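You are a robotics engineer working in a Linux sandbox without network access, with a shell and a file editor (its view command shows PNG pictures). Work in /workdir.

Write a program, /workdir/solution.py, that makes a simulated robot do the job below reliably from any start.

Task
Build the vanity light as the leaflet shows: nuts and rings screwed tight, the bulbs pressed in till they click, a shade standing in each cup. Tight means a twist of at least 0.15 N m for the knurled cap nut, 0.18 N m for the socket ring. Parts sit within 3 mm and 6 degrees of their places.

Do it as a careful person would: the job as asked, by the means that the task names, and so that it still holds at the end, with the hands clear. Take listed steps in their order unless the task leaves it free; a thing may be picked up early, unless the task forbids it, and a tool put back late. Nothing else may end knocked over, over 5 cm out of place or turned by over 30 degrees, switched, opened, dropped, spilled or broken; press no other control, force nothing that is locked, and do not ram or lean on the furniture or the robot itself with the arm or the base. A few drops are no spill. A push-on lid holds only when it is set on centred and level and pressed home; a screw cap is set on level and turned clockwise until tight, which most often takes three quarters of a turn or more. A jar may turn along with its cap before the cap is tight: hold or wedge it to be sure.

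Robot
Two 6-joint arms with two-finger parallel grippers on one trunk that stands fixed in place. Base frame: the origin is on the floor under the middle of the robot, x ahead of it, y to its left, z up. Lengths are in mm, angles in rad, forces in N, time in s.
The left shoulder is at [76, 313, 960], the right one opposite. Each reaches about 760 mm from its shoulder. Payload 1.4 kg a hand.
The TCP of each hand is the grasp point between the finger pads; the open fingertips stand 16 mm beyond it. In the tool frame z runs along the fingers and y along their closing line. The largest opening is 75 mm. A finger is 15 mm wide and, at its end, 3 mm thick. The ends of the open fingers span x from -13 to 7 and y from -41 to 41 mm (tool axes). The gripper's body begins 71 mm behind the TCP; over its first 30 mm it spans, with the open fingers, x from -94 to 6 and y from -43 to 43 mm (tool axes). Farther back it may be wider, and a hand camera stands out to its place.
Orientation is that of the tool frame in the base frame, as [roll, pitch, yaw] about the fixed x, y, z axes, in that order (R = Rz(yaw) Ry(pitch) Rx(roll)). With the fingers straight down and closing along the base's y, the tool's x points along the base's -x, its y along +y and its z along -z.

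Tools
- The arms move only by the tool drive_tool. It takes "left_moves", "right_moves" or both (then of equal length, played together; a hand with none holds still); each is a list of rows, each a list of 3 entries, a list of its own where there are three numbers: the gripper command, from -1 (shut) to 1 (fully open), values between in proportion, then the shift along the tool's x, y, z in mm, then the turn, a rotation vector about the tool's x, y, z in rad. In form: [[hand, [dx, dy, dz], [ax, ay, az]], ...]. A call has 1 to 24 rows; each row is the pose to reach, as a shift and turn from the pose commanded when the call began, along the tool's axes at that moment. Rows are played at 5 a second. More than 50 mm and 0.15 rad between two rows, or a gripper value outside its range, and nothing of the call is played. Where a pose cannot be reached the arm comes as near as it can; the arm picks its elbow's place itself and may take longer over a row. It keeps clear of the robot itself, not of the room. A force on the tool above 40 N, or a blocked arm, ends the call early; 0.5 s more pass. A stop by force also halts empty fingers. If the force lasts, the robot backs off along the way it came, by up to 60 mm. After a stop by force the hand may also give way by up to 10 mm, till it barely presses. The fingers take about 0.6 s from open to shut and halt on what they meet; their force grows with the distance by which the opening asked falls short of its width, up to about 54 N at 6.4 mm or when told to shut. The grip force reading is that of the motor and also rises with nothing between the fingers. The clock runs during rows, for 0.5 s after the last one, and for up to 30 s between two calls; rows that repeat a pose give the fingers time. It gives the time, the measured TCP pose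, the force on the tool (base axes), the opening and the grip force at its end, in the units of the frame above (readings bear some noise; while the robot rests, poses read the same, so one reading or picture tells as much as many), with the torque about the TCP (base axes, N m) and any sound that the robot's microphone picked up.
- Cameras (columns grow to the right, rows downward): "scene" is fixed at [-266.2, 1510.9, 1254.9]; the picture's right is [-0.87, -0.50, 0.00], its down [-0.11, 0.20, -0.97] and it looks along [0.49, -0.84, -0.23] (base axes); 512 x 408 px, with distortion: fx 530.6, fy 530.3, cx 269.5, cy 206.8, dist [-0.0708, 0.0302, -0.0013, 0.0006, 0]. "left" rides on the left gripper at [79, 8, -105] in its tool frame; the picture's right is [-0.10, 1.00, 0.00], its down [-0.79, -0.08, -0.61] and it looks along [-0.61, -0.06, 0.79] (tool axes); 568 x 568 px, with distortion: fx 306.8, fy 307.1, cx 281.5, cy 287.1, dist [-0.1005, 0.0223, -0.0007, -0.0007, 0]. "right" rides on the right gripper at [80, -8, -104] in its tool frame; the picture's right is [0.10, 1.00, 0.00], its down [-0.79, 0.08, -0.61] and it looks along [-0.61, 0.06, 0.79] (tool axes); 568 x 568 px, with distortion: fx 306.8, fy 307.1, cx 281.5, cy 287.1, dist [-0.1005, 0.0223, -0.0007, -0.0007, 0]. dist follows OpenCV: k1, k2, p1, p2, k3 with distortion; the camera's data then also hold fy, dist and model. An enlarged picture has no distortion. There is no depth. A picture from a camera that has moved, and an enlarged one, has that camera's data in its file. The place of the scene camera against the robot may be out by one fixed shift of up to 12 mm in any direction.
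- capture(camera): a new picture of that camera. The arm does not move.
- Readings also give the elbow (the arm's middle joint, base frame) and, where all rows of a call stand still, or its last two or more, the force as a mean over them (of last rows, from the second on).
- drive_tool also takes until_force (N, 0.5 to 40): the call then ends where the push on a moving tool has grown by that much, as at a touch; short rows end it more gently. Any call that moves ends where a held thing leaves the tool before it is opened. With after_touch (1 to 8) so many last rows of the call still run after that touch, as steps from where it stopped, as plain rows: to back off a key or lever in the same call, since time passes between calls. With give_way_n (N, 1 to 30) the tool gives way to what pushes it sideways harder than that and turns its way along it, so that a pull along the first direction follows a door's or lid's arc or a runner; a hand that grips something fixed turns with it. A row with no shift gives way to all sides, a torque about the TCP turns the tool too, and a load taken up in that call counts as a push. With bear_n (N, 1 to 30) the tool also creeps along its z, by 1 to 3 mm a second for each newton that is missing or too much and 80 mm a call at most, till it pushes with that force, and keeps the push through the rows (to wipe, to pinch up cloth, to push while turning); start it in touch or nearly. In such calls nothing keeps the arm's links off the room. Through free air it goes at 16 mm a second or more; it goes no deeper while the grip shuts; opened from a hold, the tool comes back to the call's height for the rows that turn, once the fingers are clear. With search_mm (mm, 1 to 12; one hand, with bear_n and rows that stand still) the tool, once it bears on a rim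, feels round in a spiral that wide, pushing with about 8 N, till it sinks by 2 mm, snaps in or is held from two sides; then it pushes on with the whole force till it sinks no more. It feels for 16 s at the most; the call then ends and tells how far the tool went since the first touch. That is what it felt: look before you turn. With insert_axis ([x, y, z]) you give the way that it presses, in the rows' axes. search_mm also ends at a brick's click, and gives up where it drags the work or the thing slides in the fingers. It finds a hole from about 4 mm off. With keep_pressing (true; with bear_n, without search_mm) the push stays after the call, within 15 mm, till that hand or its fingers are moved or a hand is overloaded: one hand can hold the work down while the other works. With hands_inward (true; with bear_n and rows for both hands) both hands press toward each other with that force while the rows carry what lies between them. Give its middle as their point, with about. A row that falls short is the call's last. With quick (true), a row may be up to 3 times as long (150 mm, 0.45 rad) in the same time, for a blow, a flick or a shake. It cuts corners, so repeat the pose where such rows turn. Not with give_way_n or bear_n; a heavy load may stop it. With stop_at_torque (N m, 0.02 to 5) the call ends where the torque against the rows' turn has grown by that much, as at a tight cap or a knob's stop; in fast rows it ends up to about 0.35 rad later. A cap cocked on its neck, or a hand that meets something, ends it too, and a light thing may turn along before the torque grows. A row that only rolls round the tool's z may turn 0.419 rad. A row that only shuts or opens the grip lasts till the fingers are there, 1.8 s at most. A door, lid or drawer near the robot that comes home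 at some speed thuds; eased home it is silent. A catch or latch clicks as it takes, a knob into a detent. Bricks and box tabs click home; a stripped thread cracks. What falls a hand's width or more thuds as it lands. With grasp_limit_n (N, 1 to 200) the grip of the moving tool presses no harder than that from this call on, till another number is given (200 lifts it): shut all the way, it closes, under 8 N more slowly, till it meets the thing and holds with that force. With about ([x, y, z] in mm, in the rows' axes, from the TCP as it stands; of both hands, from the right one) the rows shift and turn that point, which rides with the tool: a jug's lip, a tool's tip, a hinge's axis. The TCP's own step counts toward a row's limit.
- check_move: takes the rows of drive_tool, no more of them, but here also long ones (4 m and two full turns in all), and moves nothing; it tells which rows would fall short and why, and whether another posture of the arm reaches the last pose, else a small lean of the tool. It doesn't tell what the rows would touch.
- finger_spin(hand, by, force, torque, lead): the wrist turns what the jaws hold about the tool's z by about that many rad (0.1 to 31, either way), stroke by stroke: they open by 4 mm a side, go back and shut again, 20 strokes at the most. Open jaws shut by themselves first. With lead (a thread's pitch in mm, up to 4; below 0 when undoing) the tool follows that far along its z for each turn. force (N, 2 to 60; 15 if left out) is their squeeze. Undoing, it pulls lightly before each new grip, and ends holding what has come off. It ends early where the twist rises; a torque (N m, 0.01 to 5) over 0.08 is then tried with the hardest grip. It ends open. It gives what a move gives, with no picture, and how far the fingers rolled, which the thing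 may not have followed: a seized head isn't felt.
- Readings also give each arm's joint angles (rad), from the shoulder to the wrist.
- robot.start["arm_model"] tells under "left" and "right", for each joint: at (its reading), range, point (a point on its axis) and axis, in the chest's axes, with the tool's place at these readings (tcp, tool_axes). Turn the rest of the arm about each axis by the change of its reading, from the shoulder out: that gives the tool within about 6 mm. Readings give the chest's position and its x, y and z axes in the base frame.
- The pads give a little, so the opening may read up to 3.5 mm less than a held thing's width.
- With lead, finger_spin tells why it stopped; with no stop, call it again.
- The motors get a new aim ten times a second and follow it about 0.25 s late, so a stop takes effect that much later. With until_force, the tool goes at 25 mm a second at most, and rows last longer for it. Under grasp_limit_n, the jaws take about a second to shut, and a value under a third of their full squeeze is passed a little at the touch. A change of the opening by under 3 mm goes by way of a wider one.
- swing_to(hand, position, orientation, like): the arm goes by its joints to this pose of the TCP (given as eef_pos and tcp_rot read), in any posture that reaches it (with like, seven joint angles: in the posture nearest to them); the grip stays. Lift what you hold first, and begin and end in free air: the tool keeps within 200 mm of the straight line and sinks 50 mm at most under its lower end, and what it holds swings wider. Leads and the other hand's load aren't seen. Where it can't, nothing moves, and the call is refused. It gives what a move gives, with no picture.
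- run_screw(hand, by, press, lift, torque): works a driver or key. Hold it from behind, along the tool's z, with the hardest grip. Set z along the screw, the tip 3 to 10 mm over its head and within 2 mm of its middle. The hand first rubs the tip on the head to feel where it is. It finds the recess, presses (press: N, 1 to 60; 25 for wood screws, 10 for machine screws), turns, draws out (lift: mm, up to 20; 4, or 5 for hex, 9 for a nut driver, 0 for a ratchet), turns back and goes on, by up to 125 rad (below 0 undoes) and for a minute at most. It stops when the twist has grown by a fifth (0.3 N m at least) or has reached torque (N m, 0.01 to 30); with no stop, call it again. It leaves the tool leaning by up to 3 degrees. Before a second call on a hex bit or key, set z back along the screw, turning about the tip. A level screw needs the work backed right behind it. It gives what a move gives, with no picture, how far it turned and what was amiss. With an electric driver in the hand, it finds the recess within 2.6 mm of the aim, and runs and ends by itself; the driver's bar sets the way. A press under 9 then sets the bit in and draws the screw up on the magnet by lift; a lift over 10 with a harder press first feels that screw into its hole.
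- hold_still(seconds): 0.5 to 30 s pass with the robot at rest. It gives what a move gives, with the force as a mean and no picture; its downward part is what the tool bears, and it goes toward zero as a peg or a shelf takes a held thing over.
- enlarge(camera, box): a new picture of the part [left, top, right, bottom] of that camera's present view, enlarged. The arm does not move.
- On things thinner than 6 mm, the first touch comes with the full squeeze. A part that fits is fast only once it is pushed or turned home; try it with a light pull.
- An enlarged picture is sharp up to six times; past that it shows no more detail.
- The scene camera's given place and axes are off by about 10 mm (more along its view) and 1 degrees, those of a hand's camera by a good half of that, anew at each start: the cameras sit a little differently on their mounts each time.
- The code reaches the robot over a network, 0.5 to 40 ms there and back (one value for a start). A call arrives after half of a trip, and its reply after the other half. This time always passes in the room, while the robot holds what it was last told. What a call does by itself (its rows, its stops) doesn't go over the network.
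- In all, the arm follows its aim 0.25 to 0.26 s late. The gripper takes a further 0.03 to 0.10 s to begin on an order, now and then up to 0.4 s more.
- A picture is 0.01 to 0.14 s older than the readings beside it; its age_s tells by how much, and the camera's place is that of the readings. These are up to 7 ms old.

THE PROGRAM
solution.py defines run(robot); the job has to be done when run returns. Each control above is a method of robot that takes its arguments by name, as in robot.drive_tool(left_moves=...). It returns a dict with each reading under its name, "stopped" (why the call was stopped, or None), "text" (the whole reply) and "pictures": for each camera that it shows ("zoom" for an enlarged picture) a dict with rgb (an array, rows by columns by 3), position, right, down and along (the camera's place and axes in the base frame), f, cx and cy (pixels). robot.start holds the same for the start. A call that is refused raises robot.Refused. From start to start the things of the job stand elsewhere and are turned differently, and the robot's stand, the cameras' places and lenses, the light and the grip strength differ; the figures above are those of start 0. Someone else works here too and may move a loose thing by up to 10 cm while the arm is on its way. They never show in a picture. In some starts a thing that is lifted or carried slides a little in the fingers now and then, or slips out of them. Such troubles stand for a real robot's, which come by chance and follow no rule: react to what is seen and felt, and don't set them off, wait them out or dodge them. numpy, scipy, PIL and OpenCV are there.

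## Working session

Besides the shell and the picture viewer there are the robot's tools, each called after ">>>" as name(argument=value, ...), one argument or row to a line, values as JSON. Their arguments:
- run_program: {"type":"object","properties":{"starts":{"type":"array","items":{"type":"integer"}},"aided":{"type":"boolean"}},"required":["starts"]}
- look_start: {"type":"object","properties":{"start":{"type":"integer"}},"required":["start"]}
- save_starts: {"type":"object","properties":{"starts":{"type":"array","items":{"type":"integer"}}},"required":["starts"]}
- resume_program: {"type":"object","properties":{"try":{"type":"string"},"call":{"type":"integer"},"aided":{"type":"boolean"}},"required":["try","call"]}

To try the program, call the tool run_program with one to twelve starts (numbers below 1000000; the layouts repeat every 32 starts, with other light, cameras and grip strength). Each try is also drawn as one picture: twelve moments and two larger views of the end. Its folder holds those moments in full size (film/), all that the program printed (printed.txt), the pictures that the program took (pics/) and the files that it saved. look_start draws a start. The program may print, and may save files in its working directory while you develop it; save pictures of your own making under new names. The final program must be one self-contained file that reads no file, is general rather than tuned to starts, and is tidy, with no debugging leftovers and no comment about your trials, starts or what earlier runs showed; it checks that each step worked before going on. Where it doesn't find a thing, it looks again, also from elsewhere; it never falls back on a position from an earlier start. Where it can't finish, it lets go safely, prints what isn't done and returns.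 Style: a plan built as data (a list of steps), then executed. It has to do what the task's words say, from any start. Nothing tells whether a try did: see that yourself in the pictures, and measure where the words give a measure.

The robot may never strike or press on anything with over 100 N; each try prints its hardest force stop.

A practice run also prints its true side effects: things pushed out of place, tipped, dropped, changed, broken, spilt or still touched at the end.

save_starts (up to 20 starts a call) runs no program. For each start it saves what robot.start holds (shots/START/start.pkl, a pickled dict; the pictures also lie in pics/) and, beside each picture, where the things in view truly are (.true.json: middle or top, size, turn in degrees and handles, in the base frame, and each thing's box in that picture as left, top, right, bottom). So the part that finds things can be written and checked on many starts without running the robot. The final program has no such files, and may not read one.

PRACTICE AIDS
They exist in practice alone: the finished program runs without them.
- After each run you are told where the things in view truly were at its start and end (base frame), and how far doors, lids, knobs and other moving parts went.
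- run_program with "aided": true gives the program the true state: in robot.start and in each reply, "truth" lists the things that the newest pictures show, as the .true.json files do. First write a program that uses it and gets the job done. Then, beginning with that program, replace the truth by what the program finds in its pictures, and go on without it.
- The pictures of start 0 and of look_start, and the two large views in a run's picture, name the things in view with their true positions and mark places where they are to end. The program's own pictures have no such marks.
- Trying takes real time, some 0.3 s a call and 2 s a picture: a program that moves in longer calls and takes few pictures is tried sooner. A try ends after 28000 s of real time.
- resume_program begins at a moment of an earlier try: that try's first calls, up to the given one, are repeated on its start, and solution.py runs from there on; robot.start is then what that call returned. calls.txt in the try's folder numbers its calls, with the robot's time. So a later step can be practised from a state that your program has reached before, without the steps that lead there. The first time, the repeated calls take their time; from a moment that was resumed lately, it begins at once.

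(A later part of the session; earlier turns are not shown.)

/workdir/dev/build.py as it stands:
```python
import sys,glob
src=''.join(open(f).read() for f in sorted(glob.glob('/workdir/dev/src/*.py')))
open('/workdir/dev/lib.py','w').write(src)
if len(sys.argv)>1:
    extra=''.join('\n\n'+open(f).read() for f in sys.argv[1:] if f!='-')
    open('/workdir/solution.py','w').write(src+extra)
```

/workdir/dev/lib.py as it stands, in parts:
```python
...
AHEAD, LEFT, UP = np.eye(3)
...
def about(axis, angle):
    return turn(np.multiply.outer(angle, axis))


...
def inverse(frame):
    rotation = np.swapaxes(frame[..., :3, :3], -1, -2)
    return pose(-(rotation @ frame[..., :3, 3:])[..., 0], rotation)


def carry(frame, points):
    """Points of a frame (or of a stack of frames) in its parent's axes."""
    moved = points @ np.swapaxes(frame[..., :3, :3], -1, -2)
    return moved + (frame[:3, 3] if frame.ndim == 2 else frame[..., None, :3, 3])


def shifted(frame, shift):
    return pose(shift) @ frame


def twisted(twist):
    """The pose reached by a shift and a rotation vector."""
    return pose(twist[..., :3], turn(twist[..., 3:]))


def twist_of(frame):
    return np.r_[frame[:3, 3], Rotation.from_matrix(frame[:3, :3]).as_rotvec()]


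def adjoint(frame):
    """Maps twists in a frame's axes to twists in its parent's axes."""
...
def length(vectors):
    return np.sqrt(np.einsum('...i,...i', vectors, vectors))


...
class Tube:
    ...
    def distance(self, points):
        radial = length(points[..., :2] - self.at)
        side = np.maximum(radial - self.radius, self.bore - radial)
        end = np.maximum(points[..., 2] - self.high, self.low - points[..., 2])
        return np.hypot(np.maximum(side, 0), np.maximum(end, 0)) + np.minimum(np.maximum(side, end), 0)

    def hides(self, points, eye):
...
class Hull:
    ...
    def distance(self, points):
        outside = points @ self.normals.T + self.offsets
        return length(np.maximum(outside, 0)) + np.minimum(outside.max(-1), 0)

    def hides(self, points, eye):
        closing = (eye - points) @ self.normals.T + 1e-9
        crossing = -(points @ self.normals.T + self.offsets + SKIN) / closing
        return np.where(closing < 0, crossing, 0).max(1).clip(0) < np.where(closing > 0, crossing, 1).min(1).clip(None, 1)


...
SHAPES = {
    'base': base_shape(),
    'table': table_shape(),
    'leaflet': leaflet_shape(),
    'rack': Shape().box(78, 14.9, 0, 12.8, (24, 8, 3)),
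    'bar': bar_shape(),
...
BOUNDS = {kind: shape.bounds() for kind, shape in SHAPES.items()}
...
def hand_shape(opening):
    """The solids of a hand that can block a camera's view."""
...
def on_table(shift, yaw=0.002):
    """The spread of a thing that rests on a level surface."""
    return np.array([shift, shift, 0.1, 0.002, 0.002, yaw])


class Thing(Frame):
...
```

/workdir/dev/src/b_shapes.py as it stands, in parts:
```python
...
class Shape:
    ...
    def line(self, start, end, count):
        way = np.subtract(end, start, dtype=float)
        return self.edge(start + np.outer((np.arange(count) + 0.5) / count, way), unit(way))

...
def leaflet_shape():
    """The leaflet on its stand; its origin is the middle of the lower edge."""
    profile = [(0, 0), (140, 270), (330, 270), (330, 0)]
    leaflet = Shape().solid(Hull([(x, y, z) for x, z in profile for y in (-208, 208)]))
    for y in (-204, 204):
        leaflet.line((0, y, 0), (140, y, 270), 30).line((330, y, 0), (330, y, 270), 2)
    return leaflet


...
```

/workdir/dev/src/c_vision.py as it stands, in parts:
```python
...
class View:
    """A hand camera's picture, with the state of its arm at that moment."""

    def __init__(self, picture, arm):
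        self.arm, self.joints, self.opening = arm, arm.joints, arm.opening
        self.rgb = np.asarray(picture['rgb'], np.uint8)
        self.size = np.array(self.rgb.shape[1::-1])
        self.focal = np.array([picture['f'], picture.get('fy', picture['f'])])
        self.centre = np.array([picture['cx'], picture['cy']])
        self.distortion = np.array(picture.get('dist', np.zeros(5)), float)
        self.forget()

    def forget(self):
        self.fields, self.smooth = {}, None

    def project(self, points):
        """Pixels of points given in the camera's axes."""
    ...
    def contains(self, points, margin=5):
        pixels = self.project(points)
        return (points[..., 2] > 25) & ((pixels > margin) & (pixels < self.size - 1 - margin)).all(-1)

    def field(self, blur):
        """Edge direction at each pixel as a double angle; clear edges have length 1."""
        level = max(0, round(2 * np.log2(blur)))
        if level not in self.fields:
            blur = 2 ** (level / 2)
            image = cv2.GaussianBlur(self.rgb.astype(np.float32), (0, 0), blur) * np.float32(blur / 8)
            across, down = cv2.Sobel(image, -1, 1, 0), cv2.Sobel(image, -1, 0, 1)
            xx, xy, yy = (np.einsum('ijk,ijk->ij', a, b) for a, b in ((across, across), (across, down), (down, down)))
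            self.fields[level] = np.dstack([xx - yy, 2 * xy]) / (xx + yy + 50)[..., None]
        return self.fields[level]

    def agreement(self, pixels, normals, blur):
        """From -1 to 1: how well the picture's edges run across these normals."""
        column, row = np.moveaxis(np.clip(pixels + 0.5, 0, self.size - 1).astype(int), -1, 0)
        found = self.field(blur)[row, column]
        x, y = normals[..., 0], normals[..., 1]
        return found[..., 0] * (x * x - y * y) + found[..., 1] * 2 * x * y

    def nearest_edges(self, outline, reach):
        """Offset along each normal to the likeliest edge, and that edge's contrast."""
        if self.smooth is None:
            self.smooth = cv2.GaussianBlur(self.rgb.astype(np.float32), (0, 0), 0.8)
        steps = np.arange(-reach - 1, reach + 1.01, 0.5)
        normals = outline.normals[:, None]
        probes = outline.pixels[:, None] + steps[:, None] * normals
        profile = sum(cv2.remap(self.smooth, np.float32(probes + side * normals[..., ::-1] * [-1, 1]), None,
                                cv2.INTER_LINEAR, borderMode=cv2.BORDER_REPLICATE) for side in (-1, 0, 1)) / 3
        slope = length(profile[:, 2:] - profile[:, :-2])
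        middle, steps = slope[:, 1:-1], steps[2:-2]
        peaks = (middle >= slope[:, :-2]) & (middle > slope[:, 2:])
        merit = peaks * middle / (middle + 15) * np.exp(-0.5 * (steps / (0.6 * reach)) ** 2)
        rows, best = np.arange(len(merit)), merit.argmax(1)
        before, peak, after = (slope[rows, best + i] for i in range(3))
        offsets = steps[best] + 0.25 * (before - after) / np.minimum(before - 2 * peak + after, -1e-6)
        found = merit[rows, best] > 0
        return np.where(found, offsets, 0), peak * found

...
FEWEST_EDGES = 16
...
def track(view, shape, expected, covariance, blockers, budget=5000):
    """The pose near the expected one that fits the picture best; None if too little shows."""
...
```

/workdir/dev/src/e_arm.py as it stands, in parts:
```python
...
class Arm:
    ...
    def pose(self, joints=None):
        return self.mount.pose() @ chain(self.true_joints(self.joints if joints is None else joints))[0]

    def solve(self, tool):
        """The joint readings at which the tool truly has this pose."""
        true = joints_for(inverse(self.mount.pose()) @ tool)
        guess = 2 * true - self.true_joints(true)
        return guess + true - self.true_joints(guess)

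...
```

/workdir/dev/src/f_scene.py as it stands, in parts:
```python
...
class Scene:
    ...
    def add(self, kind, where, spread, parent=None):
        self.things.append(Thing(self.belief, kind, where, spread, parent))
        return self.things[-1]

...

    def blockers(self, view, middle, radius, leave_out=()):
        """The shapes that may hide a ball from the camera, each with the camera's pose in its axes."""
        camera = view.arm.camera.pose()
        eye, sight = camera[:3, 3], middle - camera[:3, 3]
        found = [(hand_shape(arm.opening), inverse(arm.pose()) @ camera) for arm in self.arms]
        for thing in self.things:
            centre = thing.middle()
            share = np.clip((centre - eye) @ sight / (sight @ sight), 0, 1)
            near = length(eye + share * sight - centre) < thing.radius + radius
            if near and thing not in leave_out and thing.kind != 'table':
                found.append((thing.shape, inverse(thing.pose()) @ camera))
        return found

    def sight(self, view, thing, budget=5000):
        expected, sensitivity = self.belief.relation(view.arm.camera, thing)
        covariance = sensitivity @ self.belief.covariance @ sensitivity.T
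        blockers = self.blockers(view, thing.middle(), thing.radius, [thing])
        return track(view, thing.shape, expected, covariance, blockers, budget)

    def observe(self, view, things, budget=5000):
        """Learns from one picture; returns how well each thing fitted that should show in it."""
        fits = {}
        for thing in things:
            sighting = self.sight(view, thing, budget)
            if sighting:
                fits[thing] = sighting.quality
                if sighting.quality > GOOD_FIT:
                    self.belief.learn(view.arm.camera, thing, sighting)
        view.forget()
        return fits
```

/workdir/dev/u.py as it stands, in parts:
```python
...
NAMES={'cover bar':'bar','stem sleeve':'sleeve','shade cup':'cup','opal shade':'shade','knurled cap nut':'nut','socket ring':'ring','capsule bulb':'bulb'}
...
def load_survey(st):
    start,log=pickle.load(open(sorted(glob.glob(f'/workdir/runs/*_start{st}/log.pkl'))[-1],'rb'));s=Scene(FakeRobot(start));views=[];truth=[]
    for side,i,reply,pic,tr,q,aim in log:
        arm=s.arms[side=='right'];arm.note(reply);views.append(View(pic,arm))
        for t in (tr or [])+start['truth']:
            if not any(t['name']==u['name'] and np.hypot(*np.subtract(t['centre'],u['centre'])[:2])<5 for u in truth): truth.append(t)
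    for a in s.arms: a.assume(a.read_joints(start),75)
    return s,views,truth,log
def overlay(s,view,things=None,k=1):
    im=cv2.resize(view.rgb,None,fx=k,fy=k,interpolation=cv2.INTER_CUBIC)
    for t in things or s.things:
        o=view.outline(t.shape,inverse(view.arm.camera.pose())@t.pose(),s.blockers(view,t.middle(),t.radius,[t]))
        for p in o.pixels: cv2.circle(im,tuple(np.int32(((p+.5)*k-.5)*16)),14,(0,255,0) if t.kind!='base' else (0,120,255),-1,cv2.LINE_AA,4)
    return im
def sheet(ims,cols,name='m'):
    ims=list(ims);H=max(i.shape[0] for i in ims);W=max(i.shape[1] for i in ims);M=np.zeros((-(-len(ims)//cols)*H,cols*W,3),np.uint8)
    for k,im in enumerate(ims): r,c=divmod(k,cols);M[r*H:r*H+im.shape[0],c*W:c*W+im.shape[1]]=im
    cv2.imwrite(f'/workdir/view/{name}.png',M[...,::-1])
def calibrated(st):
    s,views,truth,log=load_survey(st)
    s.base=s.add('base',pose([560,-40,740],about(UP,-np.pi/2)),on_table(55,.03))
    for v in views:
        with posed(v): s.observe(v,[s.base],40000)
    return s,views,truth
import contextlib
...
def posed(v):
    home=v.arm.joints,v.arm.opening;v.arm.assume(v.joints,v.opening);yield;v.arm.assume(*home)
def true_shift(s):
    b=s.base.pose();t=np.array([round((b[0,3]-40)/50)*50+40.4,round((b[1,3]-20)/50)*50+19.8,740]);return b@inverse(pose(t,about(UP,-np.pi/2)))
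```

View /workdir/view/m.png

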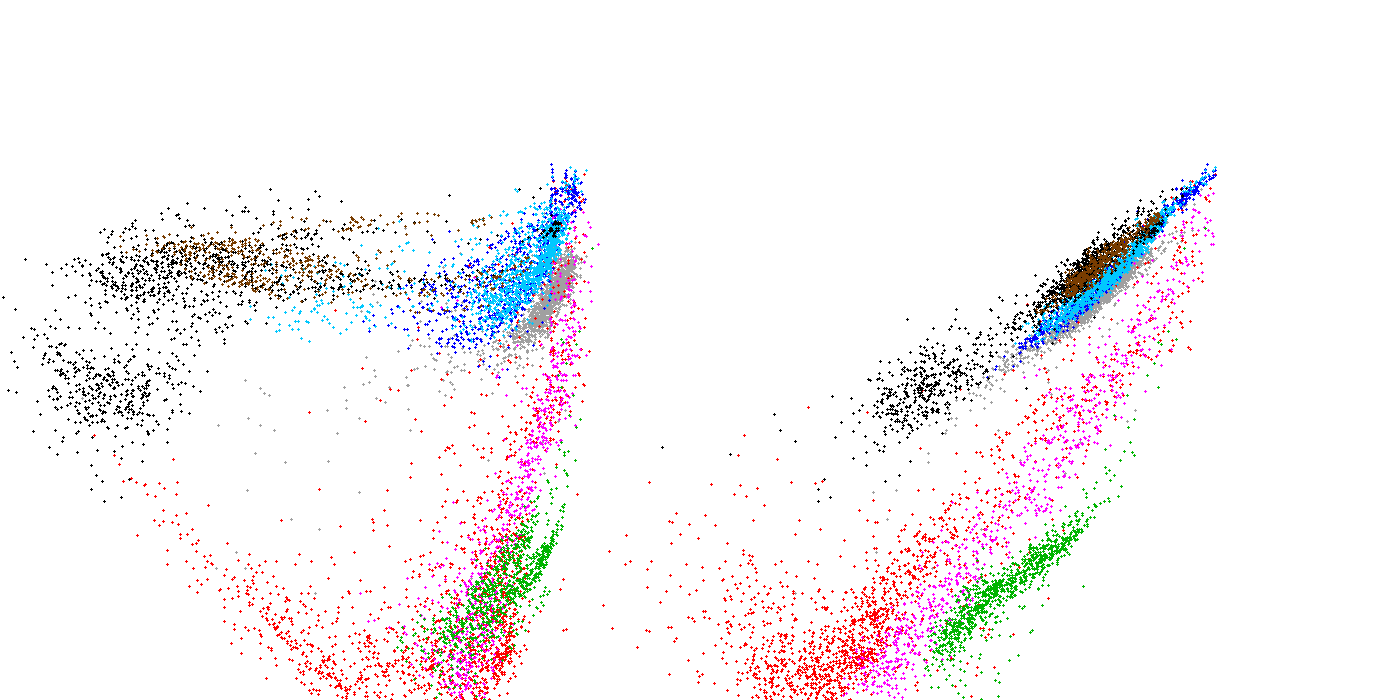

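```bash
cd /workdir; python3 - <<'E'
p='dev/src/c_vision.py';s=open(p).read()
s=s.replace('''    """A hand camera's picture, with the state of its arm at that moment."""

    def __init__(self, picture, arm):
        self.arm, self.joints, self.opening = arm, arm.joints, arm.opening
''','''    """A picture of an arm's camera."""

    def __init__(self, picture, arm):
        self.arm = arm
''')
s=s.replace('''        self.forget()

    def forget(self):
        self.fields, self.smooth = {}, None
''','''        self.fields = {}
''')
s=s.replace("clear edges have length 1.","clear edges have length 127.")
s=s.replace("self.fields[level] = np.dstack([xx - yy, 2 * xy]) / (xx + yy + 50)[..., None]","self.fields[level] = (np.dstack([xx - yy, 2 * xy]) * (127 / (xx + yy + 50))[..., None]).astype(np.int8)")
s=s.replace("return found[..., 0] * (x * x - y * y) + found[..., 1] * 2 * x * y","return (found[..., 0] * (x * x - y * y) + found[..., 1] * (2 * x * y)) / 127")
s=s.replace('''        if self.smooth is None:
            self.smooth = cv2.GaussianBlur(self.rgb.astype(np.float32), (0, 0), 0.8)
        steps = np.arange(-reach - 1, reach + 1.01, 0.5)
''','''        steps = np.arange(-reach - 2.5, reach + 2.51, 0.5)
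''')
s=s.replace('''        profile = sum(cv2.remap(self.smooth, np.float32(probes + side * normals[..., ::-1] * [-1, 1]), None,
                                cv2.INTER_LINEAR, borderMode=cv2.BORDER_REPLICATE) for side in (-1, 0, 1)) / 3
        slope = length(profile[:, 2:] - profile[:, :-2])
        middle, steps = slope[:, 1:-1], steps[2:-2]
''','''        profile = np.mean([cv2.remap(self.rgb, np.float32(probes + side * normals[..., ::-1] * [-1, 1]), None,
                                     cv2.INTER_LINEAR, borderMode=cv2.BORDER_REPLICATE)
                           for side in (-1.5, -0.5, 0.5, 1.5)], 0)
        profile = cv2.GaussianBlur(profile, (7, 1), 1.4)[:, 3:-3]
        slope = length(profile[:, 2:] - profile[:, :-2])
        middle, steps = slope[:, 1:-1], steps[5:-5]
''')
open(p,'w').write(s)
p='dev/src/f_scene.py';s=open(p).read()
a=s.index("    def blockers(");b=s.index("    def sight(")
s=s[:a]+'''    def hands(self, camera):
        return [(hand_shape(arm.opening), inverse(arm.pose()) @ camera) for arm in self.arms]

    def blockers(self, camera, middle, radius, leave_out=None):
        """The things that may hide a ball from a camera, each with the camera's pose in its axes."""
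        eye, sight = camera[:3, 3], middle - camera[:3, 3]
        found = []
        for thing in self.things:
            centre = thing.middle()
            share = np.clip((centre - eye) @ sight / (sight @ sight), 0, 1)
            near = length(eye + share * sight - centre) < thing.radius + radius
            if near and thing is not leave_out and thing.kind != 'table':
                found.append((thing.shape, inverse(thing.pose()) @ camera))
        return found

'''+s[b:]
s=s.replace("        blockers = self.blockers(view, thing.middle(), thing.radius, [thing])\n","        camera = view.arm.camera.pose()\n        blockers = self.hands(camera) + self.blockers(camera, thing.middle(), thing.radius, thing)\n")
s=s.replace("        view.forget()\n","")
open(p,'w').write(s)
p='dev/u.py';s=open(p).read()
s=s.replace("views.append(View(pic,arm))","views.append(View(pic,arm));views[-1].joints=arm.joints;views[-1].opening=arm.opening")
s=s.replace("s.blockers(view,t.middle(),t.radius,[t]))","s.blockers(cam,t.middle(),t.radius,t)+hands)").replace("inverse(view.arm.camera.pose())@t.pose()","inverse(cam)@t.pose()").replace("def overlay(s,view,things=None,k=1):\n","def overlay(s,view,things=None,k=1,cam=None,hands=None):\n    if cam is None: cam=view.arm.camera.pose();hands=s.hands(cam)\n")
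s=s.replace("""    for v in views:
        with posed(v): s.observe(v,[s.base],40000)
    return s,views,truth""","""    sv=Survey(s)
    for v in views:
        with posed(v): s.observe(v,[s.base],40000);sv.keep(v)
    return s,sv,truth""")
open(p,'w').write(s)
E
cat > dev/src/g_survey.py <<'E'


# --------------------------------------------------------------------------
# Finding things whose place is unknown, in many views at once
# --------------------------------------------------------------------------

Snapshot = namedtuple('Snapshot', 'view from_base hands')
Find = namedtuple('Find', 'quality kind where')

TILE, CELL = 48.0, 3.0
FOOT_RADIUS = {'nut': 11.4, 'sleeve': 14.9, 'cup': 28.5, 'ring': 16.2, 'bulb': 7.9, 'shade': 24.6}
SURE_FIND = 0.45


def grid(*ranges):
    return [values.ravel() for values in np.meshgrid(*ranges, indexing='ij')]


def tipped(kind, tilt, rise=0.0):
    """A part tilted from upright, with its middle over the origin and its lowest point `rise` above it."""
    middle = BOUNDS[kind][0]
    height = middle[2] * abs(np.cos(tilt)) + FOOT_RADIUS[kind] * np.sin(tilt)
    return pose((0, 0, height + rise), about(LEFT, tilt)) @ pose(-middle)


def fallen_poses(kind):
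    """The ways in which a part can lie when it does not stand upright."""
    tilts = {'bulb': (1.57, 1.15), 'nut': (1.57, 2.3), 'cup': ()}.get(kind, (1.57,))
    yaws = np.arange(0, 2 * np.pi if kind in ('bulb', 'nut') else np.pi, np.pi / 8)
    poses = [pose(rotation=about(UP, yaw)) @ tipped(kind, tilt) for tilt in tilts for yaw in yaws]
    return poses + [tipped(kind, np.pi)] * (kind == 'cup')


class Survey:
    """Pictures from several places, each with its camera's pose relative to the base."""

    def __init__(self, scene):
        self.scene, self.snapshots = scene, []

    def keep(self, view):
        camera = view.arm.camera.pose()
        view.fields.clear()
        self.snapshots.append(Snapshot(view, inverse(self.scene.base.pose()) @ camera, self.scene.hands(camera)))

    def views_of(self, points, radius, count):
        """The nearest views that show most of the points, with their cameras and blockers."""
        middle, found = points.mean(0), []
        cameras = self.scene.base.pose() @ np.array([snapshot.from_base for snapshot in self.snapshots])
        for i in np.argsort(length(cameras[:, :3, 3] - middle)):
            view, _, hands = self.snapshots[i]
            seen = carry(inverse(cameras[i]), points)
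            shown = view.contains(seen, 10)
            if shown.mean() > 0.6 and len(found) < count:
                blockers = hands + self.scene.blockers(cameras[i], middle, radius)
                for shape, from_camera in blockers:
                    shown &= ~shape.hides(carry(from_camera, seen), from_camera[:3, 3])
                if shown.mean() > 0.6:
                    found.append((view, cameras[i], blockers))
        return found

    def fit(self, kind, where, spread):
        """Refines a guessed pose over the views and rates it."""
        middle, radius = BOUNDS[kind]
        middle = carry(where, middle)
        root = adjoint(inverse(where) @ pose(middle)) * spread
        covariance = root @ root.T
        views = self.views_of(middle + np.array([[0, 0, 15.0]]), radius, 7)
        for _ in range(2):
            ratings = []
            for view, camera, blockers in views:
                slack = np.diag([0.3, 0.3, 0.3, 0, 0, 0]) ** 2
                sighting = track(view, SHAPES[kind], inverse(camera) @ where, covariance + slack, blockers, 1500)
                if sighting:
                    ratings.append((sighting.quality, min(sighting.count, 60)))
                if sighting and sighting.quality > 0.3:
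                    information = np.linalg.solve(np.eye(6) + sighting.information @ slack, sighting.information)
                    gain = np.linalg.solve(np.eye(6) + covariance @ information, covariance)
                    step = twist_of(inverse(where) @ camera @ sighting.pose)
                    where = where @ twisted(covariance @ np.linalg.solve(covariance + slack + 1e-10 * np.eye(6), step))
                    covariance = gain
            quality = sum(q * n for q, n in ratings) / (sum(n for _, n in ratings) + 20)
            if quality < 0.25:
                break
        return Find(quality, kind, where)

    def free(self, points, margin):
        """Whether points keep this far from all known things that stand on the table."""
        return np.all([thing.shape.distance(carry(inverse(thing.pose()), points)) > margin
                       for thing in self.scene.things if thing.kind != 'table'], 0)

    def tiles(self):
        """Patches of free table, the one with the most edges on it first: cells and their views."""
        table = self.scene.table.pose()
        across = np.arange(0, TILE, CELL)
        patch = np.c_[tuple(grid(across, across, [0]))]
        found = []
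        for corner in zip(*grid(np.arange(0, 560, TILE), np.arange(-336, 336, TILE), [0])):
            cells = carry(table, patch + corner)
            cells = cells[self.free(cells + 6 * UP, 5)]
            views = self.views_of(cells[::7] + 12 * UP, TILE, 6) if len(cells) else []
            if views:
                edges = np.mean([self.edge_strength(view, carry(inverse(camera), cells + 8 * UP))
                                 for view, camera, _ in views], 0)
                found.append((np.sort(edges)[-30:].sum(), cells, views))
        return [tile[1:] for tile in sorted(found, key=lambda tile: -tile[0])]

    @staticmethod
    def edge_strength(view, points):
        column, row = np.clip(view.project(points), 0, view.size - 1).astype(int).T
        return length(view.field(2.8)[row, column] / 127)

    @staticmethod
    def best_cell(kind, rest, cells, views):
        """The score and pose of the cell at which a part in this resting pose best explains the edges."""
        middle, scores = cells.mean(0), []
        for view, camera, _ in views:
            seen = inverse(camera) @ shifted(rest, middle)
            outline = view.outline(SHAPES[kind], seen, [])
            if len(outline.points) >= FEWEST_EDGES:
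                few = np.linspace(0, len(outline.points) - 1, 36).astype(int)
                points = carry(seen, outline.points[few]) + ((cells - middle) @ camera[:3, :3])[:, None]
                scores.append(view.agreement(view.project(points), outline.normals[few], 1.4).mean(1))
        score = np.sum(scores, 0) / (len(scores) + 0.5) if scores else np.zeros(1)
        return score.max(), shifted(rest, cells[score.argmax()])

    def search(self, kind, rests, tiles, spread, count):
        """Fits the most promising guesses for one kind of part."""
        guesses = [self.best_cell(kind, rest, cells, views) for cells, views in tiles for rest in rests]
        guesses.sort(key=lambda guess: -guess[0])
        chosen = []
        for score, where in guesses:
            if len(chosen) < count and score > 0.15 and all(length(twist_of(inverse(c) @ where) * [1, 1, 1, 40, 40, 0]) > 8
                                                            for c in chosen):
                chosen.append(where)
        return [self.fit(kind, where, spread) for where in chosen]

    def accept(self, finds, missing):
        """Adds the best finds that do not overlap to the scene and takes them off the missing list."""
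        for quality, kind, where in sorted(finds, key=lambda find: -find.quality):
            middle = carry(where, BOUNDS[kind][0])
            apart = all(length(middle - thing.middle()) > 0.8 * (FOOT_RADIUS[kind] + FOOT_RADIUS[thing.kind])
                        for thing in self.scene.things if thing.kind in FOOT_RADIUS)
            if kind in missing and quality > SURE_FIND and apart and self.free(middle[None], 3):
                missing.remove(kind)
                self.scene.add(kind, where, resting_spread(kind, where, 1.2))

    def find_parts(self, missing):
        """Looks for upright parts all over the table, then for fallen ones where edges are left unexplained."""
        tiles = self.tiles()
        self.accept([find for kind in sorted(set(missing)) for find in
                     self.search(kind, [np.eye(4)], tiles, on_table(2), missing.count(kind) + 6)], missing)
        if missing:
            tiles = self.tiles()[:24]
            spread = np.array([2.5, 2.5, 2.5, 0.15, 0.15, 0.15])
            self.accept([find for kind in sorted(set(missing)) for find in
                         self.search(kind, fallen_poses(kind), tiles, spread, missing.count(kind) + 8)], missing)


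def resting_spread(kind, where, shift):
    if abs(where[2, 2]) > 0.98:
        return on_table(shift, 0.01 if kind in ('bar', 'rack') else 0.002)
    return np.array([shift, shift, 1, 0.04, 0.04, 0.06])
E
python3 dev/build.py; cat > dev/s3.py <<'E'
from u import *
PARTS=['nut']*2+['sleeve','cup','ring','bulb','shade']*3
for st in map(int,sys.argv[1:]):
    t0=time.time();s,sv,truth=calibrated(st);W=inverse(true_shift(s));b=s.base.pose();B=b@pose(rotation=about(UP,np.pi/2))
    for kind,where,spread in (('table',B@pose([-280,0,0]),on_table(8,.01)),('leaflet',B@pose([80,0,0]),on_table(8,.02)),('rack',b@pose([0,-90,0]),on_table(10,.03)),('bar',b@pose([0,-220,0]),on_table(25,.05))):
        f=sv.fit(kind,where,spread);t=s.add(kind,f.where,on_table(1));print(kind,'%.2f'%f.quality,twist_of(inverse(B)@f.where)[[0,1,5]],end='; ')
        if kind=='table': s.table=t
    print();missing=list(PARTS);acc=sv.accept
    def spy(finds,missing):
        n=len(s.things);acc(finds,missing);got=[f for f in finds if any(np.allclose(f.where,t.pose()) for t in s.things[n:])]
        print('  taken',' '.join('%s%.2f'%(f.kind[:2],f.quality) for f in got));rest=sorted([f for f in finds if not any(f is g for g in got) and all(length(f.where[:2,3]-g.where[:2,3])>15 for g in got)],key=lambda f:-f.quality)
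        print('  rest',' '.join('%s%.2f(%d,%d)'%(f.kind[:2],f.quality,*f.where[:2,3]) for f in rest[:7]))
    sv.accept=spy;sv.find_parts(missing)
    err=[]
    for t in truth:
        c=[length(carry(W,x.middle())-t['centre']) for x in s.things if x.kind==NAMES[t['name']]];err.append(min(c+[99]))
    print(st,'missing',missing,'err',np.round(err,1),'%.1f s'%(time.time()-t0))
    sheet([overlay(s,v,cam=s.base.pose()@fb,hands=h)[:380] for v,fb,h in sv.snapshots[::2]],3)
E
python3 dev/s3.py 0 14 8 15
```

```text
table 0.74 [-279.93    1.93    0.  ]; leaflet 0.42 [ 58.15 -17.31  -0.  ]; rack 0.71 [-90.14  -0.01  -1.57]; bar 0.75 [-210.6    24.86   -1.57]; 
  taken bu0.47 bu0.50 cu0.64 cu0.64 cu0.61 nu0.77 ri0.78 ri0.64 ri0.73 sh0.66 sh0.66 sh0.74 sl0.73 sl0.79 sl0.76
  rest bu0.30(678,-211) bu0.28(739,-216) bu0.26(688,-211) bu0.24(365,-225) sl0.20(710,312) cu0.20(524,139) bu0.20(658,-226)
  taken nu0.58
  rest nu0.34(556,299) bu0.33(771,348) bu0.29(315,-289) bu0.29(754,316) nu0.26(331,50) nu0.25(566,298) nu0.25(554,300)
0 missing ['bulb'] err [0.4 1.4 1.1 1.  0.6 1.3 1.4 1.  2.  1.9 0.5 3.2 0.9 0.8 0.2 0.7] 23.3 s
table 0.75 [-279.89   -0.74   -0.  ]; leaflet 0.38 [70.93 -0.31  0.01]; rack 0.74 [-90.     0.03  -1.57]; bar 0.80 [-216.69   27.18   -1.58]; 
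  taken bu0.58 bu0.50 bu0.46 cu0.62 cu0.67 cu0.60 nu0.74 nu0.66 ri0.62 ri0.64 ri0.54 sh0.66 sh0.75 sh0.76 sl0.77 sl0.76 sl0.76
  rest nu0.32(799,-263) bu0.21(803,-250) bu0.21(781,-375) bu0.21(785,-247) cu0.19(386,-324) ri0.17(618,254) bu0.17(899,-375)
14 missing [] err [0.4 0.6 0.7 0.8 0.4 0.5 1.3 0.7 0.6 0.4 1.4 0.8 1.  0.8 0.8 0.4] 14.7 s
table 0.70 [-279.86    1.07    0.  ]; leaflet 0.38 [ 52.7  -10.96  -0.01]; rack 0.76 [-90.15   0.12  -1.57]; bar 0.74 [-220.97    0.25   -1.49]; 
  taken bu0.62 cu0.57 cu0.61 cu0.62 nu0.75 nu0.71 ri0.71 ri0.68 ri0.62 sh0.70 sh0.72 sh0.72 sl0.71 sl0.76 sl0.74
  rest bu0.44(513,-326) bu0.26(623,-259) nu0.26(359,-164) bu0.22(262,-334) bu0.20(633,-256) bu0.19(693,-261) cu0.18(316,207)
  taken 
  rest bu0.34(820,-363) bu0.31(588,7) bu0.31(758,-366) bu0.30(757,-269) bu0.27(262,42) bu0.27(263,86) bu0.26(264,33)
8 missing ['bulb', 'bulb'] err [ 0.5  1.3  0.9  1.   0.7  0.8  0.6  0.8  1.1  1.3  1.   0.7  0.4 99.   0.7  0.6] 24.6 s
table 0.76 [-279.57   -0.38   -0.  ]; leaflet 0.32 [64.38 -2.13  0.01]; rack 0.78 [-90.05   0.02  -1.57]; bar 0.74 [-217.4    -7.89   -1.54]; 
  taken bu0.60 bu0.52 cu0.67 cu0.64 cu0.65 nu0.70 ri0.77 ri0.58 ri0.71 sh0.79 sh0.77 sh0.71 sl0.74 sl0.79 sl0.76
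  rest nu0.34(710,-209) bu0.24(827,309) nu0.22(284,-225) bu0.21(692,222) ri0.20(596,290) bu0.20(643,225) bu0.20(261,-200)
  taken 
  rest nu0.58(295,-239) nu0.32(571,-256) nu0.31(571,-242) nu0.30(273,13) nu0.26(267,56) nu0.25(568,-256) bu0.24(283,-264)
15 missing ['nut', 'bulb'] err [ 0.2  1.   0.5  0.8  0.3  0.5  0.8  0.7  0.7  0.5  2.  99.   0.5 99.   0.9  0.6] 26.4 s
```

View /workdir/view/m.png

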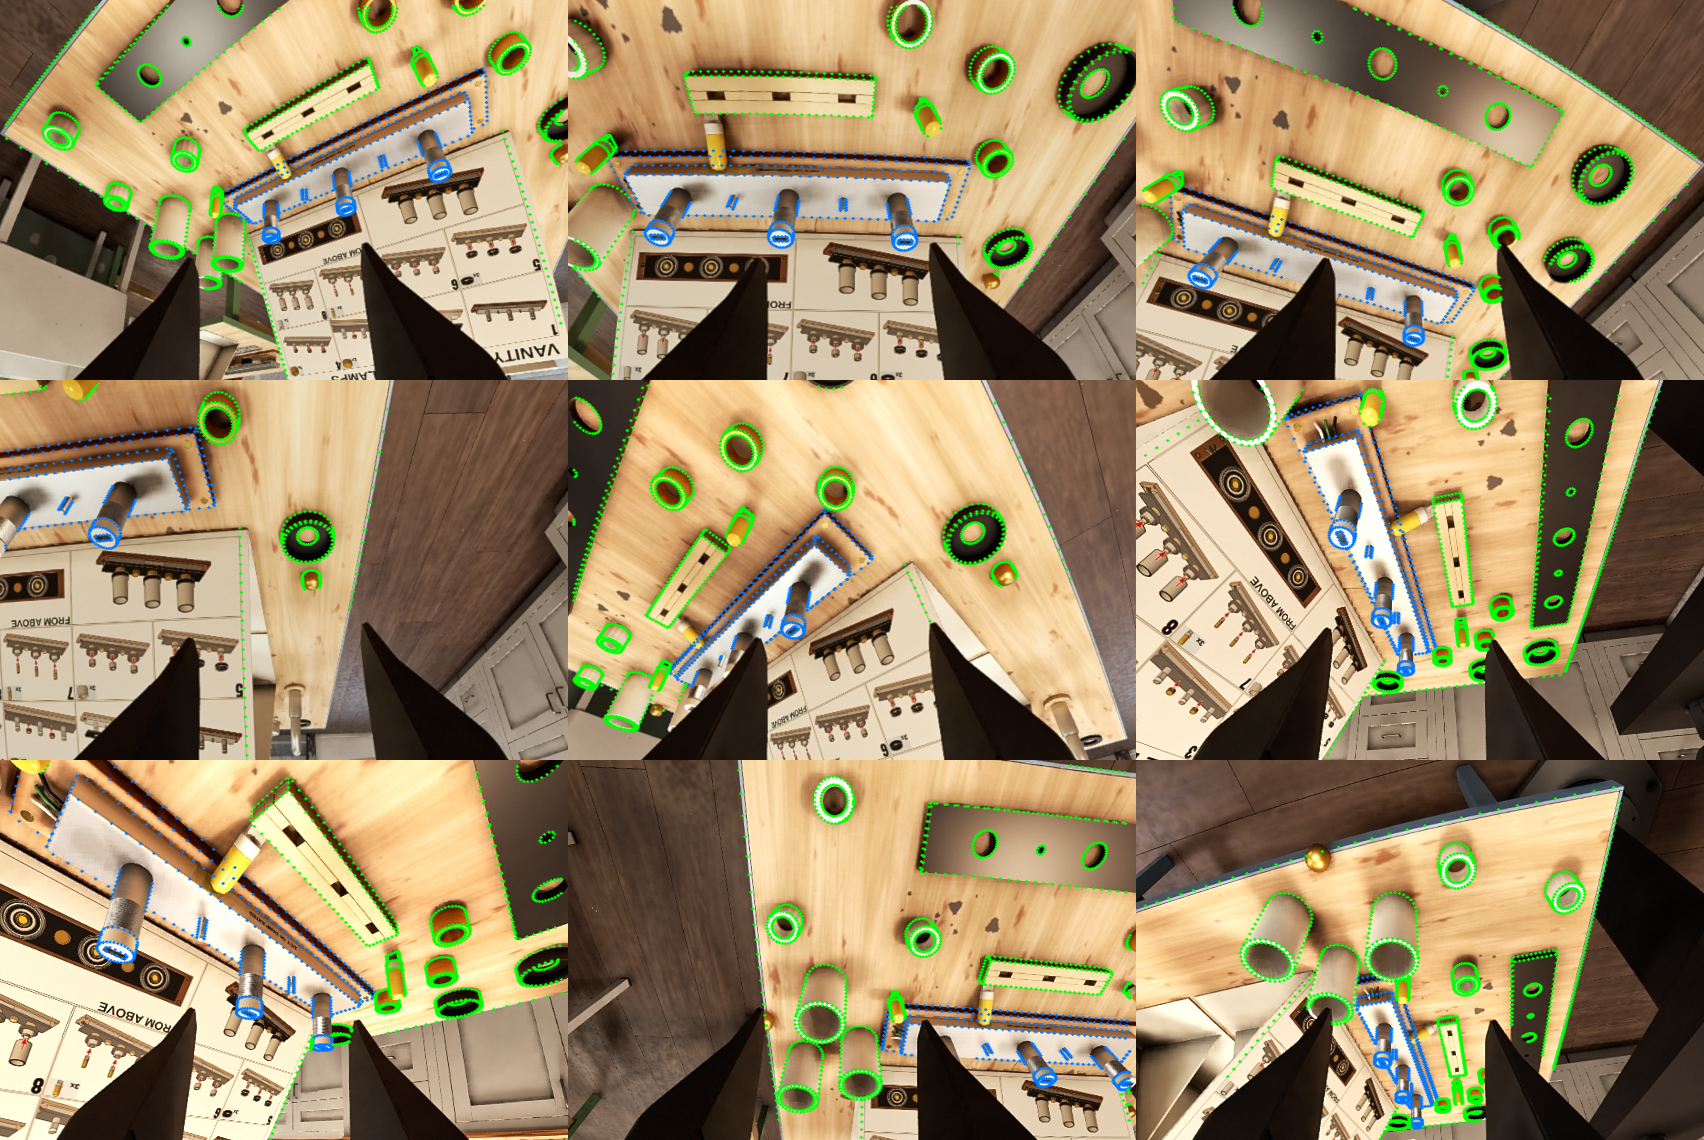

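```bash
cd /workdir; python3 - <<'E'
p='dev/src/g_survey.py';s=open(p).read()
a=s.index("    def tiles(self):");b=s.index("    def accept(")
s=s[:a]+'''    def tiles(self):
        """Patches of free table: the cells of each and the views that show it."""
        across = np.arange(0, TILE, CELL)
        patch = np.c_[tuple(grid(across, across, [0]))]
        found = []
        for corner in zip(*grid(np.arange(0, 560, TILE), np.arange(-360, 360, TILE), [0])):
            cells = carry(self.scene.table.pose(), patch + corner)
            cells = cells[self.free(cells + 14 * UP, 1.5)]
            views = self.views_of(cells[::7] + 12 * UP, TILE, 6) if len(cells) else []
            if views:
                found.append((cells, views))
        return found

    @staticmethod
    def best_cell(kind, rest, cells, views):
        """The score and pose of the cell at which a part in this resting pose best explains the views."""
        if kind in GOLDEN_CORE:
            cells = cells[goldenness(views, cells + carry(rest, GOLDEN_CORE[kind])) > 0.45]
        if not len(cells):
            return 0, rest
        middle, scores = cells.mean(0), [np.zeros(len(cells))]
        for view, camera, _ in views:
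            seen = inverse(camera) @ shifted(rest, middle)
            outline = view.outline(SHAPES[kind], seen, [])
            if len(outline.points) >= FEWEST_EDGES:
                few = np.linspace(0, len(outline.points) - 1, 36).astype(int)
                points = carry(seen, outline.points[few]) + ((cells - middle) @ camera[:3, :3])[:, None]
                scores.append(view.agreement(view.project(points), outline.normals[few], 1.4).mean(1))
        score = np.sum(scores, 0) / (len(scores) - 0.5)
        return score.max(), shifted(rest, cells[score.argmax()])

    def search(self, kind, rests, tiles, spread, count):
        """Fits the most promising guesses for one kind of part."""
        guesses = [self.best_cell(kind, rest, cells, views) for cells, views in tiles for rest in rests]
        guesses.sort(key=lambda guess: -guess[0])
        chosen = []
        for score, where in guesses:
            new = all(length(twist_of(inverse(other) @ where) * [1, 1, 1, 30, 30, 0]) > 8 for other in chosen[:count])
            if len(chosen) < count and score > 0.12 and new:
                chosen.append(where)
        finds = [self.fit(kind, where, spread) for where in chosen]
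        return [self.best_spin(find, spread) if kind == 'bulb' and find.quality > 0.3 else find for find in finds]

    def best_spin(self, find, spread):
        """Tries a bulb in all turns about its own axis."""
        spread = np.maximum(spread / 2, np.r_[0, 0, 0, 0.2 * np.abs(find.where[:3, 2])])
        spins = pose(rotation=about(UP, np.arange(6) * np.pi / 6))
        return max((self.fit(find.kind, find.where @ spin, spread) for spin in spins), key=lambda fit: fit.quality)

'''+s[b:]
s=s.replace("""then for fallen ones where edges are left unexplained.""","""then for fallen ones.""")
s=s.replace("tiles = self.tiles()[:24]","tiles = self.tiles()")
s=s.replace("SURE_FIND = 0.45\n","GOLDEN_CORE = {'nut': 8 * UP, 'bulb': 35 * UP}\nSURE_FIND = 0.43\n")
s=s.replace('''class Survey:
''','''def goldenness(views, points):
    """From 0 for wood to 1 for brass or yellow: how the points look on average."""
    return np.mean([np.clip((view.yellow(carry(inverse(camera), points)) - view.wood) / 0.7, 0, 1)
                    for view, camera, _ in views], 0)


class Survey:
''')
s=s.replace('''        view.fields.clear()
''','''        view.fields.clear()
        table = carry(inverse(camera) @ self.scene.base.pose(), np.c_[tuple(grid(range(-320, 321, 20), range(-270, 0, 20), [0]))])
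        view.wood = np.median(view.yellow(table[view.contains(table)])) if view.contains(table).any() else 0.35
''')
open(p,'w').write(s)
p='dev/src/c_vision.py';s=open(p).read()
s=s.replace('''    def field(self, blur):''','''    def indices(self, pixels):
        column, row = np.moveaxis(np.clip(pixels + 0.5, 0, self.size - 1).astype(int), -1, 0)
        return row, column

    def yellow(self, points):
        """How much more green than blue the picture has at these points."""
        colours = np.log(self.rgb[self.indices(self.project(points))] + 10.0)
        return colours[..., 1] - colours[..., 2]

    def field(self, blur):''')
s=s.replace('''        column, row = np.moveaxis(np.clip(pixels + 0.5, 0, self.size - 1).astype(int), -1, 0)
        found = self.field(blur)[row, column]
''','''        found = self.field(blur)[self.indices(pixels)]
''')
open(p,'w').write(s)
p='dev/src/b_shapes.py';s=open(p).read()
s=s.replace("for y in (-208, 208)]","for y in (-218, 218)]").replace("for y in (-204, 204):","for y in (-214, 214):").replace(".line((330, y, 0), (330, y, 270), 2)",".line((300, y, 0), (330, y, 0), 1)")
open(p,'w').write(s)
E
python3 dev/build.py; python3 dev/s3.py 0 14 15 8
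```

```text
table 0.74 [-279.93    1.93    0.  ]; leaflet 0.23 [ 62.82 -19.36  -0.01]; rack 0.71 [-90.14  -0.01  -1.57]; bar 0.75 [-210.6    24.86   -1.57]; 
  taken bu0.49 bu0.51 bu0.48 cu0.64 cu0.65 cu0.61 nu0.77 ri0.78 ri0.64 ri0.73 sh0.66 sh0.66 sh0.74 sl0.73 sl0.79 sl0.76
  rest sl0.20(710,312) sh0.18(882,216) cu0.16(377,149) cu0.14(376,-66) cu0.13(376,41) sh0.10(333,-231) sh0.06(634,-83)
  taken 
  rest nu0.82(520,228) nu0.79(362,267) nu0.78(361,267) nu0.77(519,228) nu0.72(519,228) nu0.58(362,267) nu0.49(361,267)
0 missing ['nut'] err [ 0.4  1.4  1.1  1.   0.6  1.3  1.4  1.   2.   1.9  0.5 99.   0.9  0.8  0.2  0.7] 23.6 s
table 0.75 [-279.89   -0.74   -0.  ]; leaflet 0.35 [76.32 -0.94 -0.01]; rack 0.74 [-90.     0.03  -1.57]; bar 0.80 [-216.69   27.18   -1.58]; 
  taken bu0.58 bu0.52 bu0.47 cu0.62 cu0.67 cu0.60 nu0.66 nu0.74 ri0.62 ri0.54 ri0.69 sh0.74 sh0.75 sh0.67 sl0.76 sl0.76 sl0.77
  rest nu0.25(444,-381) cu0.19(423,-2) bu0.17(487,176) sh0.17(931,-274) cu0.17(422,-114) cu0.15(405,240) sh0.15(719,-213)
14 missing [] err [0.4 0.6 0.7 0.8 0.4 0.5 1.1 0.7 0.6 0.4 1.4 0.7 1.  0.9 0.8 0.5] 14.4 s
table 0.76 [-279.57   -0.38   -0.  ]; leaflet 0.22 [73.15 -3.69  0.01]; rack 0.78 [-90.05   0.02  -1.57]; bar 0.74 [-217.4    -7.89   -1.54]; 
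  taken bu0.61 bu0.53 cu0.67 cu0.64 cu0.65 nu0.70 ri0.77 ri0.71 ri0.58 sh0.77 sh0.79 sh0.71 sl0.74 sl0.79 sl0.76
  rest nu0.35(529,-323) cu0.21(311,137) ri0.20(404,277) ri0.20(599,296) cu0.17(314,9) cu0.16(311,123) cu0.14(317,-107)
  taken 
  rest nu0.90(387,115) nu0.85(491,219) nu0.83(490,219) nu0.76(490,220) nu0.76(490,219) nu0.66(490,220) nu0.65(387,114)
15 missing ['nut', 'bulb'] err [ 0.2  1.   0.5  0.8  0.3  0.5  0.8  0.7  0.7  0.5  2.  99.   0.5 99.   0.9  0.6] 36.2 s
table 0.70 [-279.86    1.07    0.  ]; leaflet 0.34 [71.07 10.13 -0.02]; rack 0.76 [-90.15   0.12  -1.57]; bar 0.74 [-220.97    0.25   -1.49]; 
  taken bu0.62 bu0.46 cu0.57 cu0.61 cu0.63 nu0.73 nu0.71 ri0.71 ri0.68 ri0.62 sh0.72 sh0.70 sh0.72 sl0.76 sl0.71 sl0.74
  rest cu0.21(320,-176) cu0.18(307,-27) sl0.17(610,227) cu0.17(316,-141) cu0.16(301,80)
  taken bu0.53
  rest bu0.29(501,140) bu0.25(608,4) bu0.23(498,-79) bu0.22(497,-25) bu0.21(497,-168) bu0.20(499,35) bu0.16(498,-20)
8 missing [] err [0.5 1.3 0.9 1.  0.7 0.8 0.6 0.8 1.1 1.3 1.  0.7 0.4 1.3 0.7 0.6] 25.5 s
```

View /workdir/view/m.png

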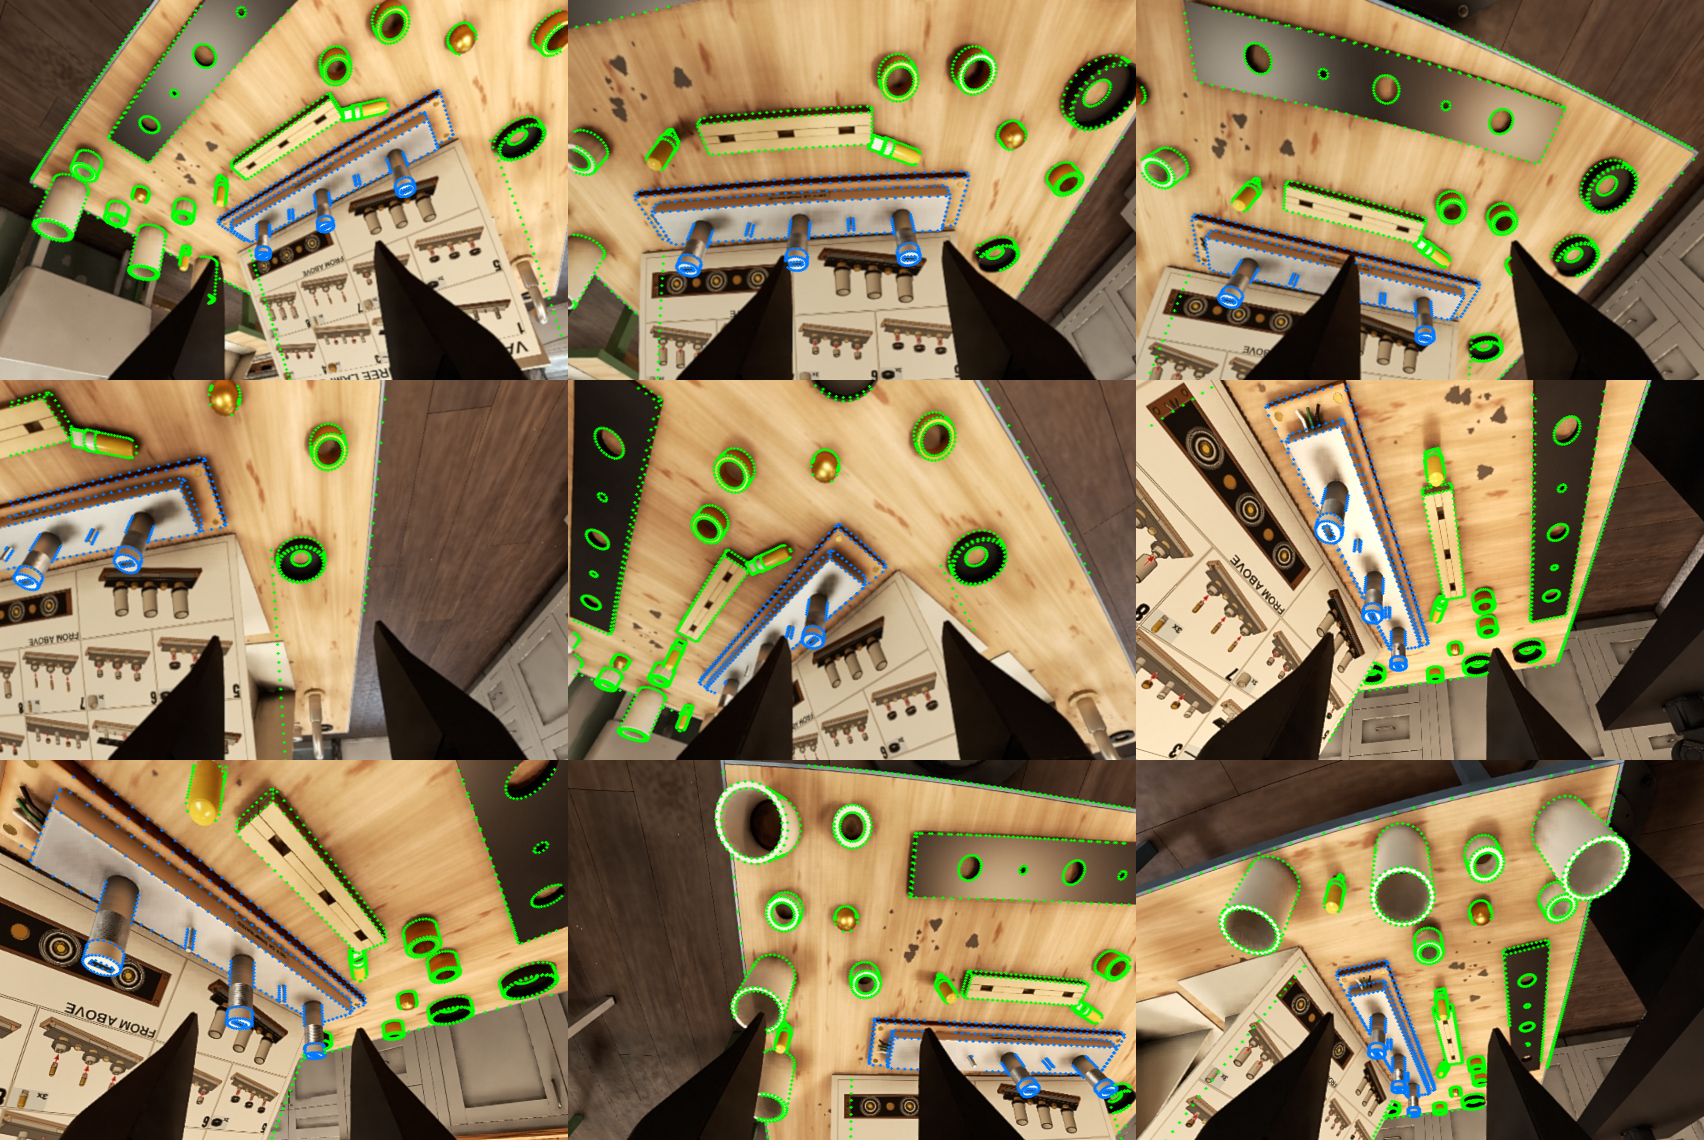

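```bash
cd /workdir; cat > dev/s4.py <<'E'
from u import *
ims=[]
for st,kind,xy in ((0,'nut',(394,-282)),(15,'nut',(539,-318)),(15,'bulb',(490,-46)),(14,'nut',(480,-260))):
    s,sv,truth=calibrated(st);T=true_shift(s)@pose([*xy,740]);t=Thing(s.belief,kind,T,on_table(1));print([x for x in truth if abs(x['centre'][0]-xy[0])<2])
    vs=sv.views_of(t.middle()[None],20,7)
    for v,cam,bl in (vs+vs)[:7]:
        u=v.project(carry(inverse(cam),t.middle())).astype(int);im=overlay(s,v,[t],4,cam,[]);im=np.pad(im,((120,120),(120,120),(0,0)));ims.append(im[u[1]*4:u[1]*4+240,u[0]*4:u[0]*4+240])
sheet(ims,7)
E
python3 dev/s4.py
```

```text
[{'name': 'knurled cap nut', 'centre': [394.0, -282.0, 749.0], 'size': [23.0, 23.0, 19.0], 'yaw': -144.0, 'tilt': 0, 'foot_top_z': [740.0, 759.0]}]
[{'name': 'knurled cap nut', 'centre': [539.0, -318.0, 749.0], 'size': [23.0, 23.0, 19.0], 'yaw': 133.0, 'tilt': 0, 'foot_top_z': [740.0, 759.0]}]
[{'name': 'capsule bulb', 'centre': [490.0, -46.0, 754.0], 'size': [16.0, 16.0, 53.0], 'yaw': 93.0, 'tilt': 63, 'foot_top_z': [735.0, 773.0]}]
[{'name': 'knurled cap nut', 'centre': [480.0, -260.0, 749.0], 'size': [23.0, 23.0, 19.0], 'yaw': -109.0, 'tilt': 0, 'foot_top_z': [740.0, 759.0]}]
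```

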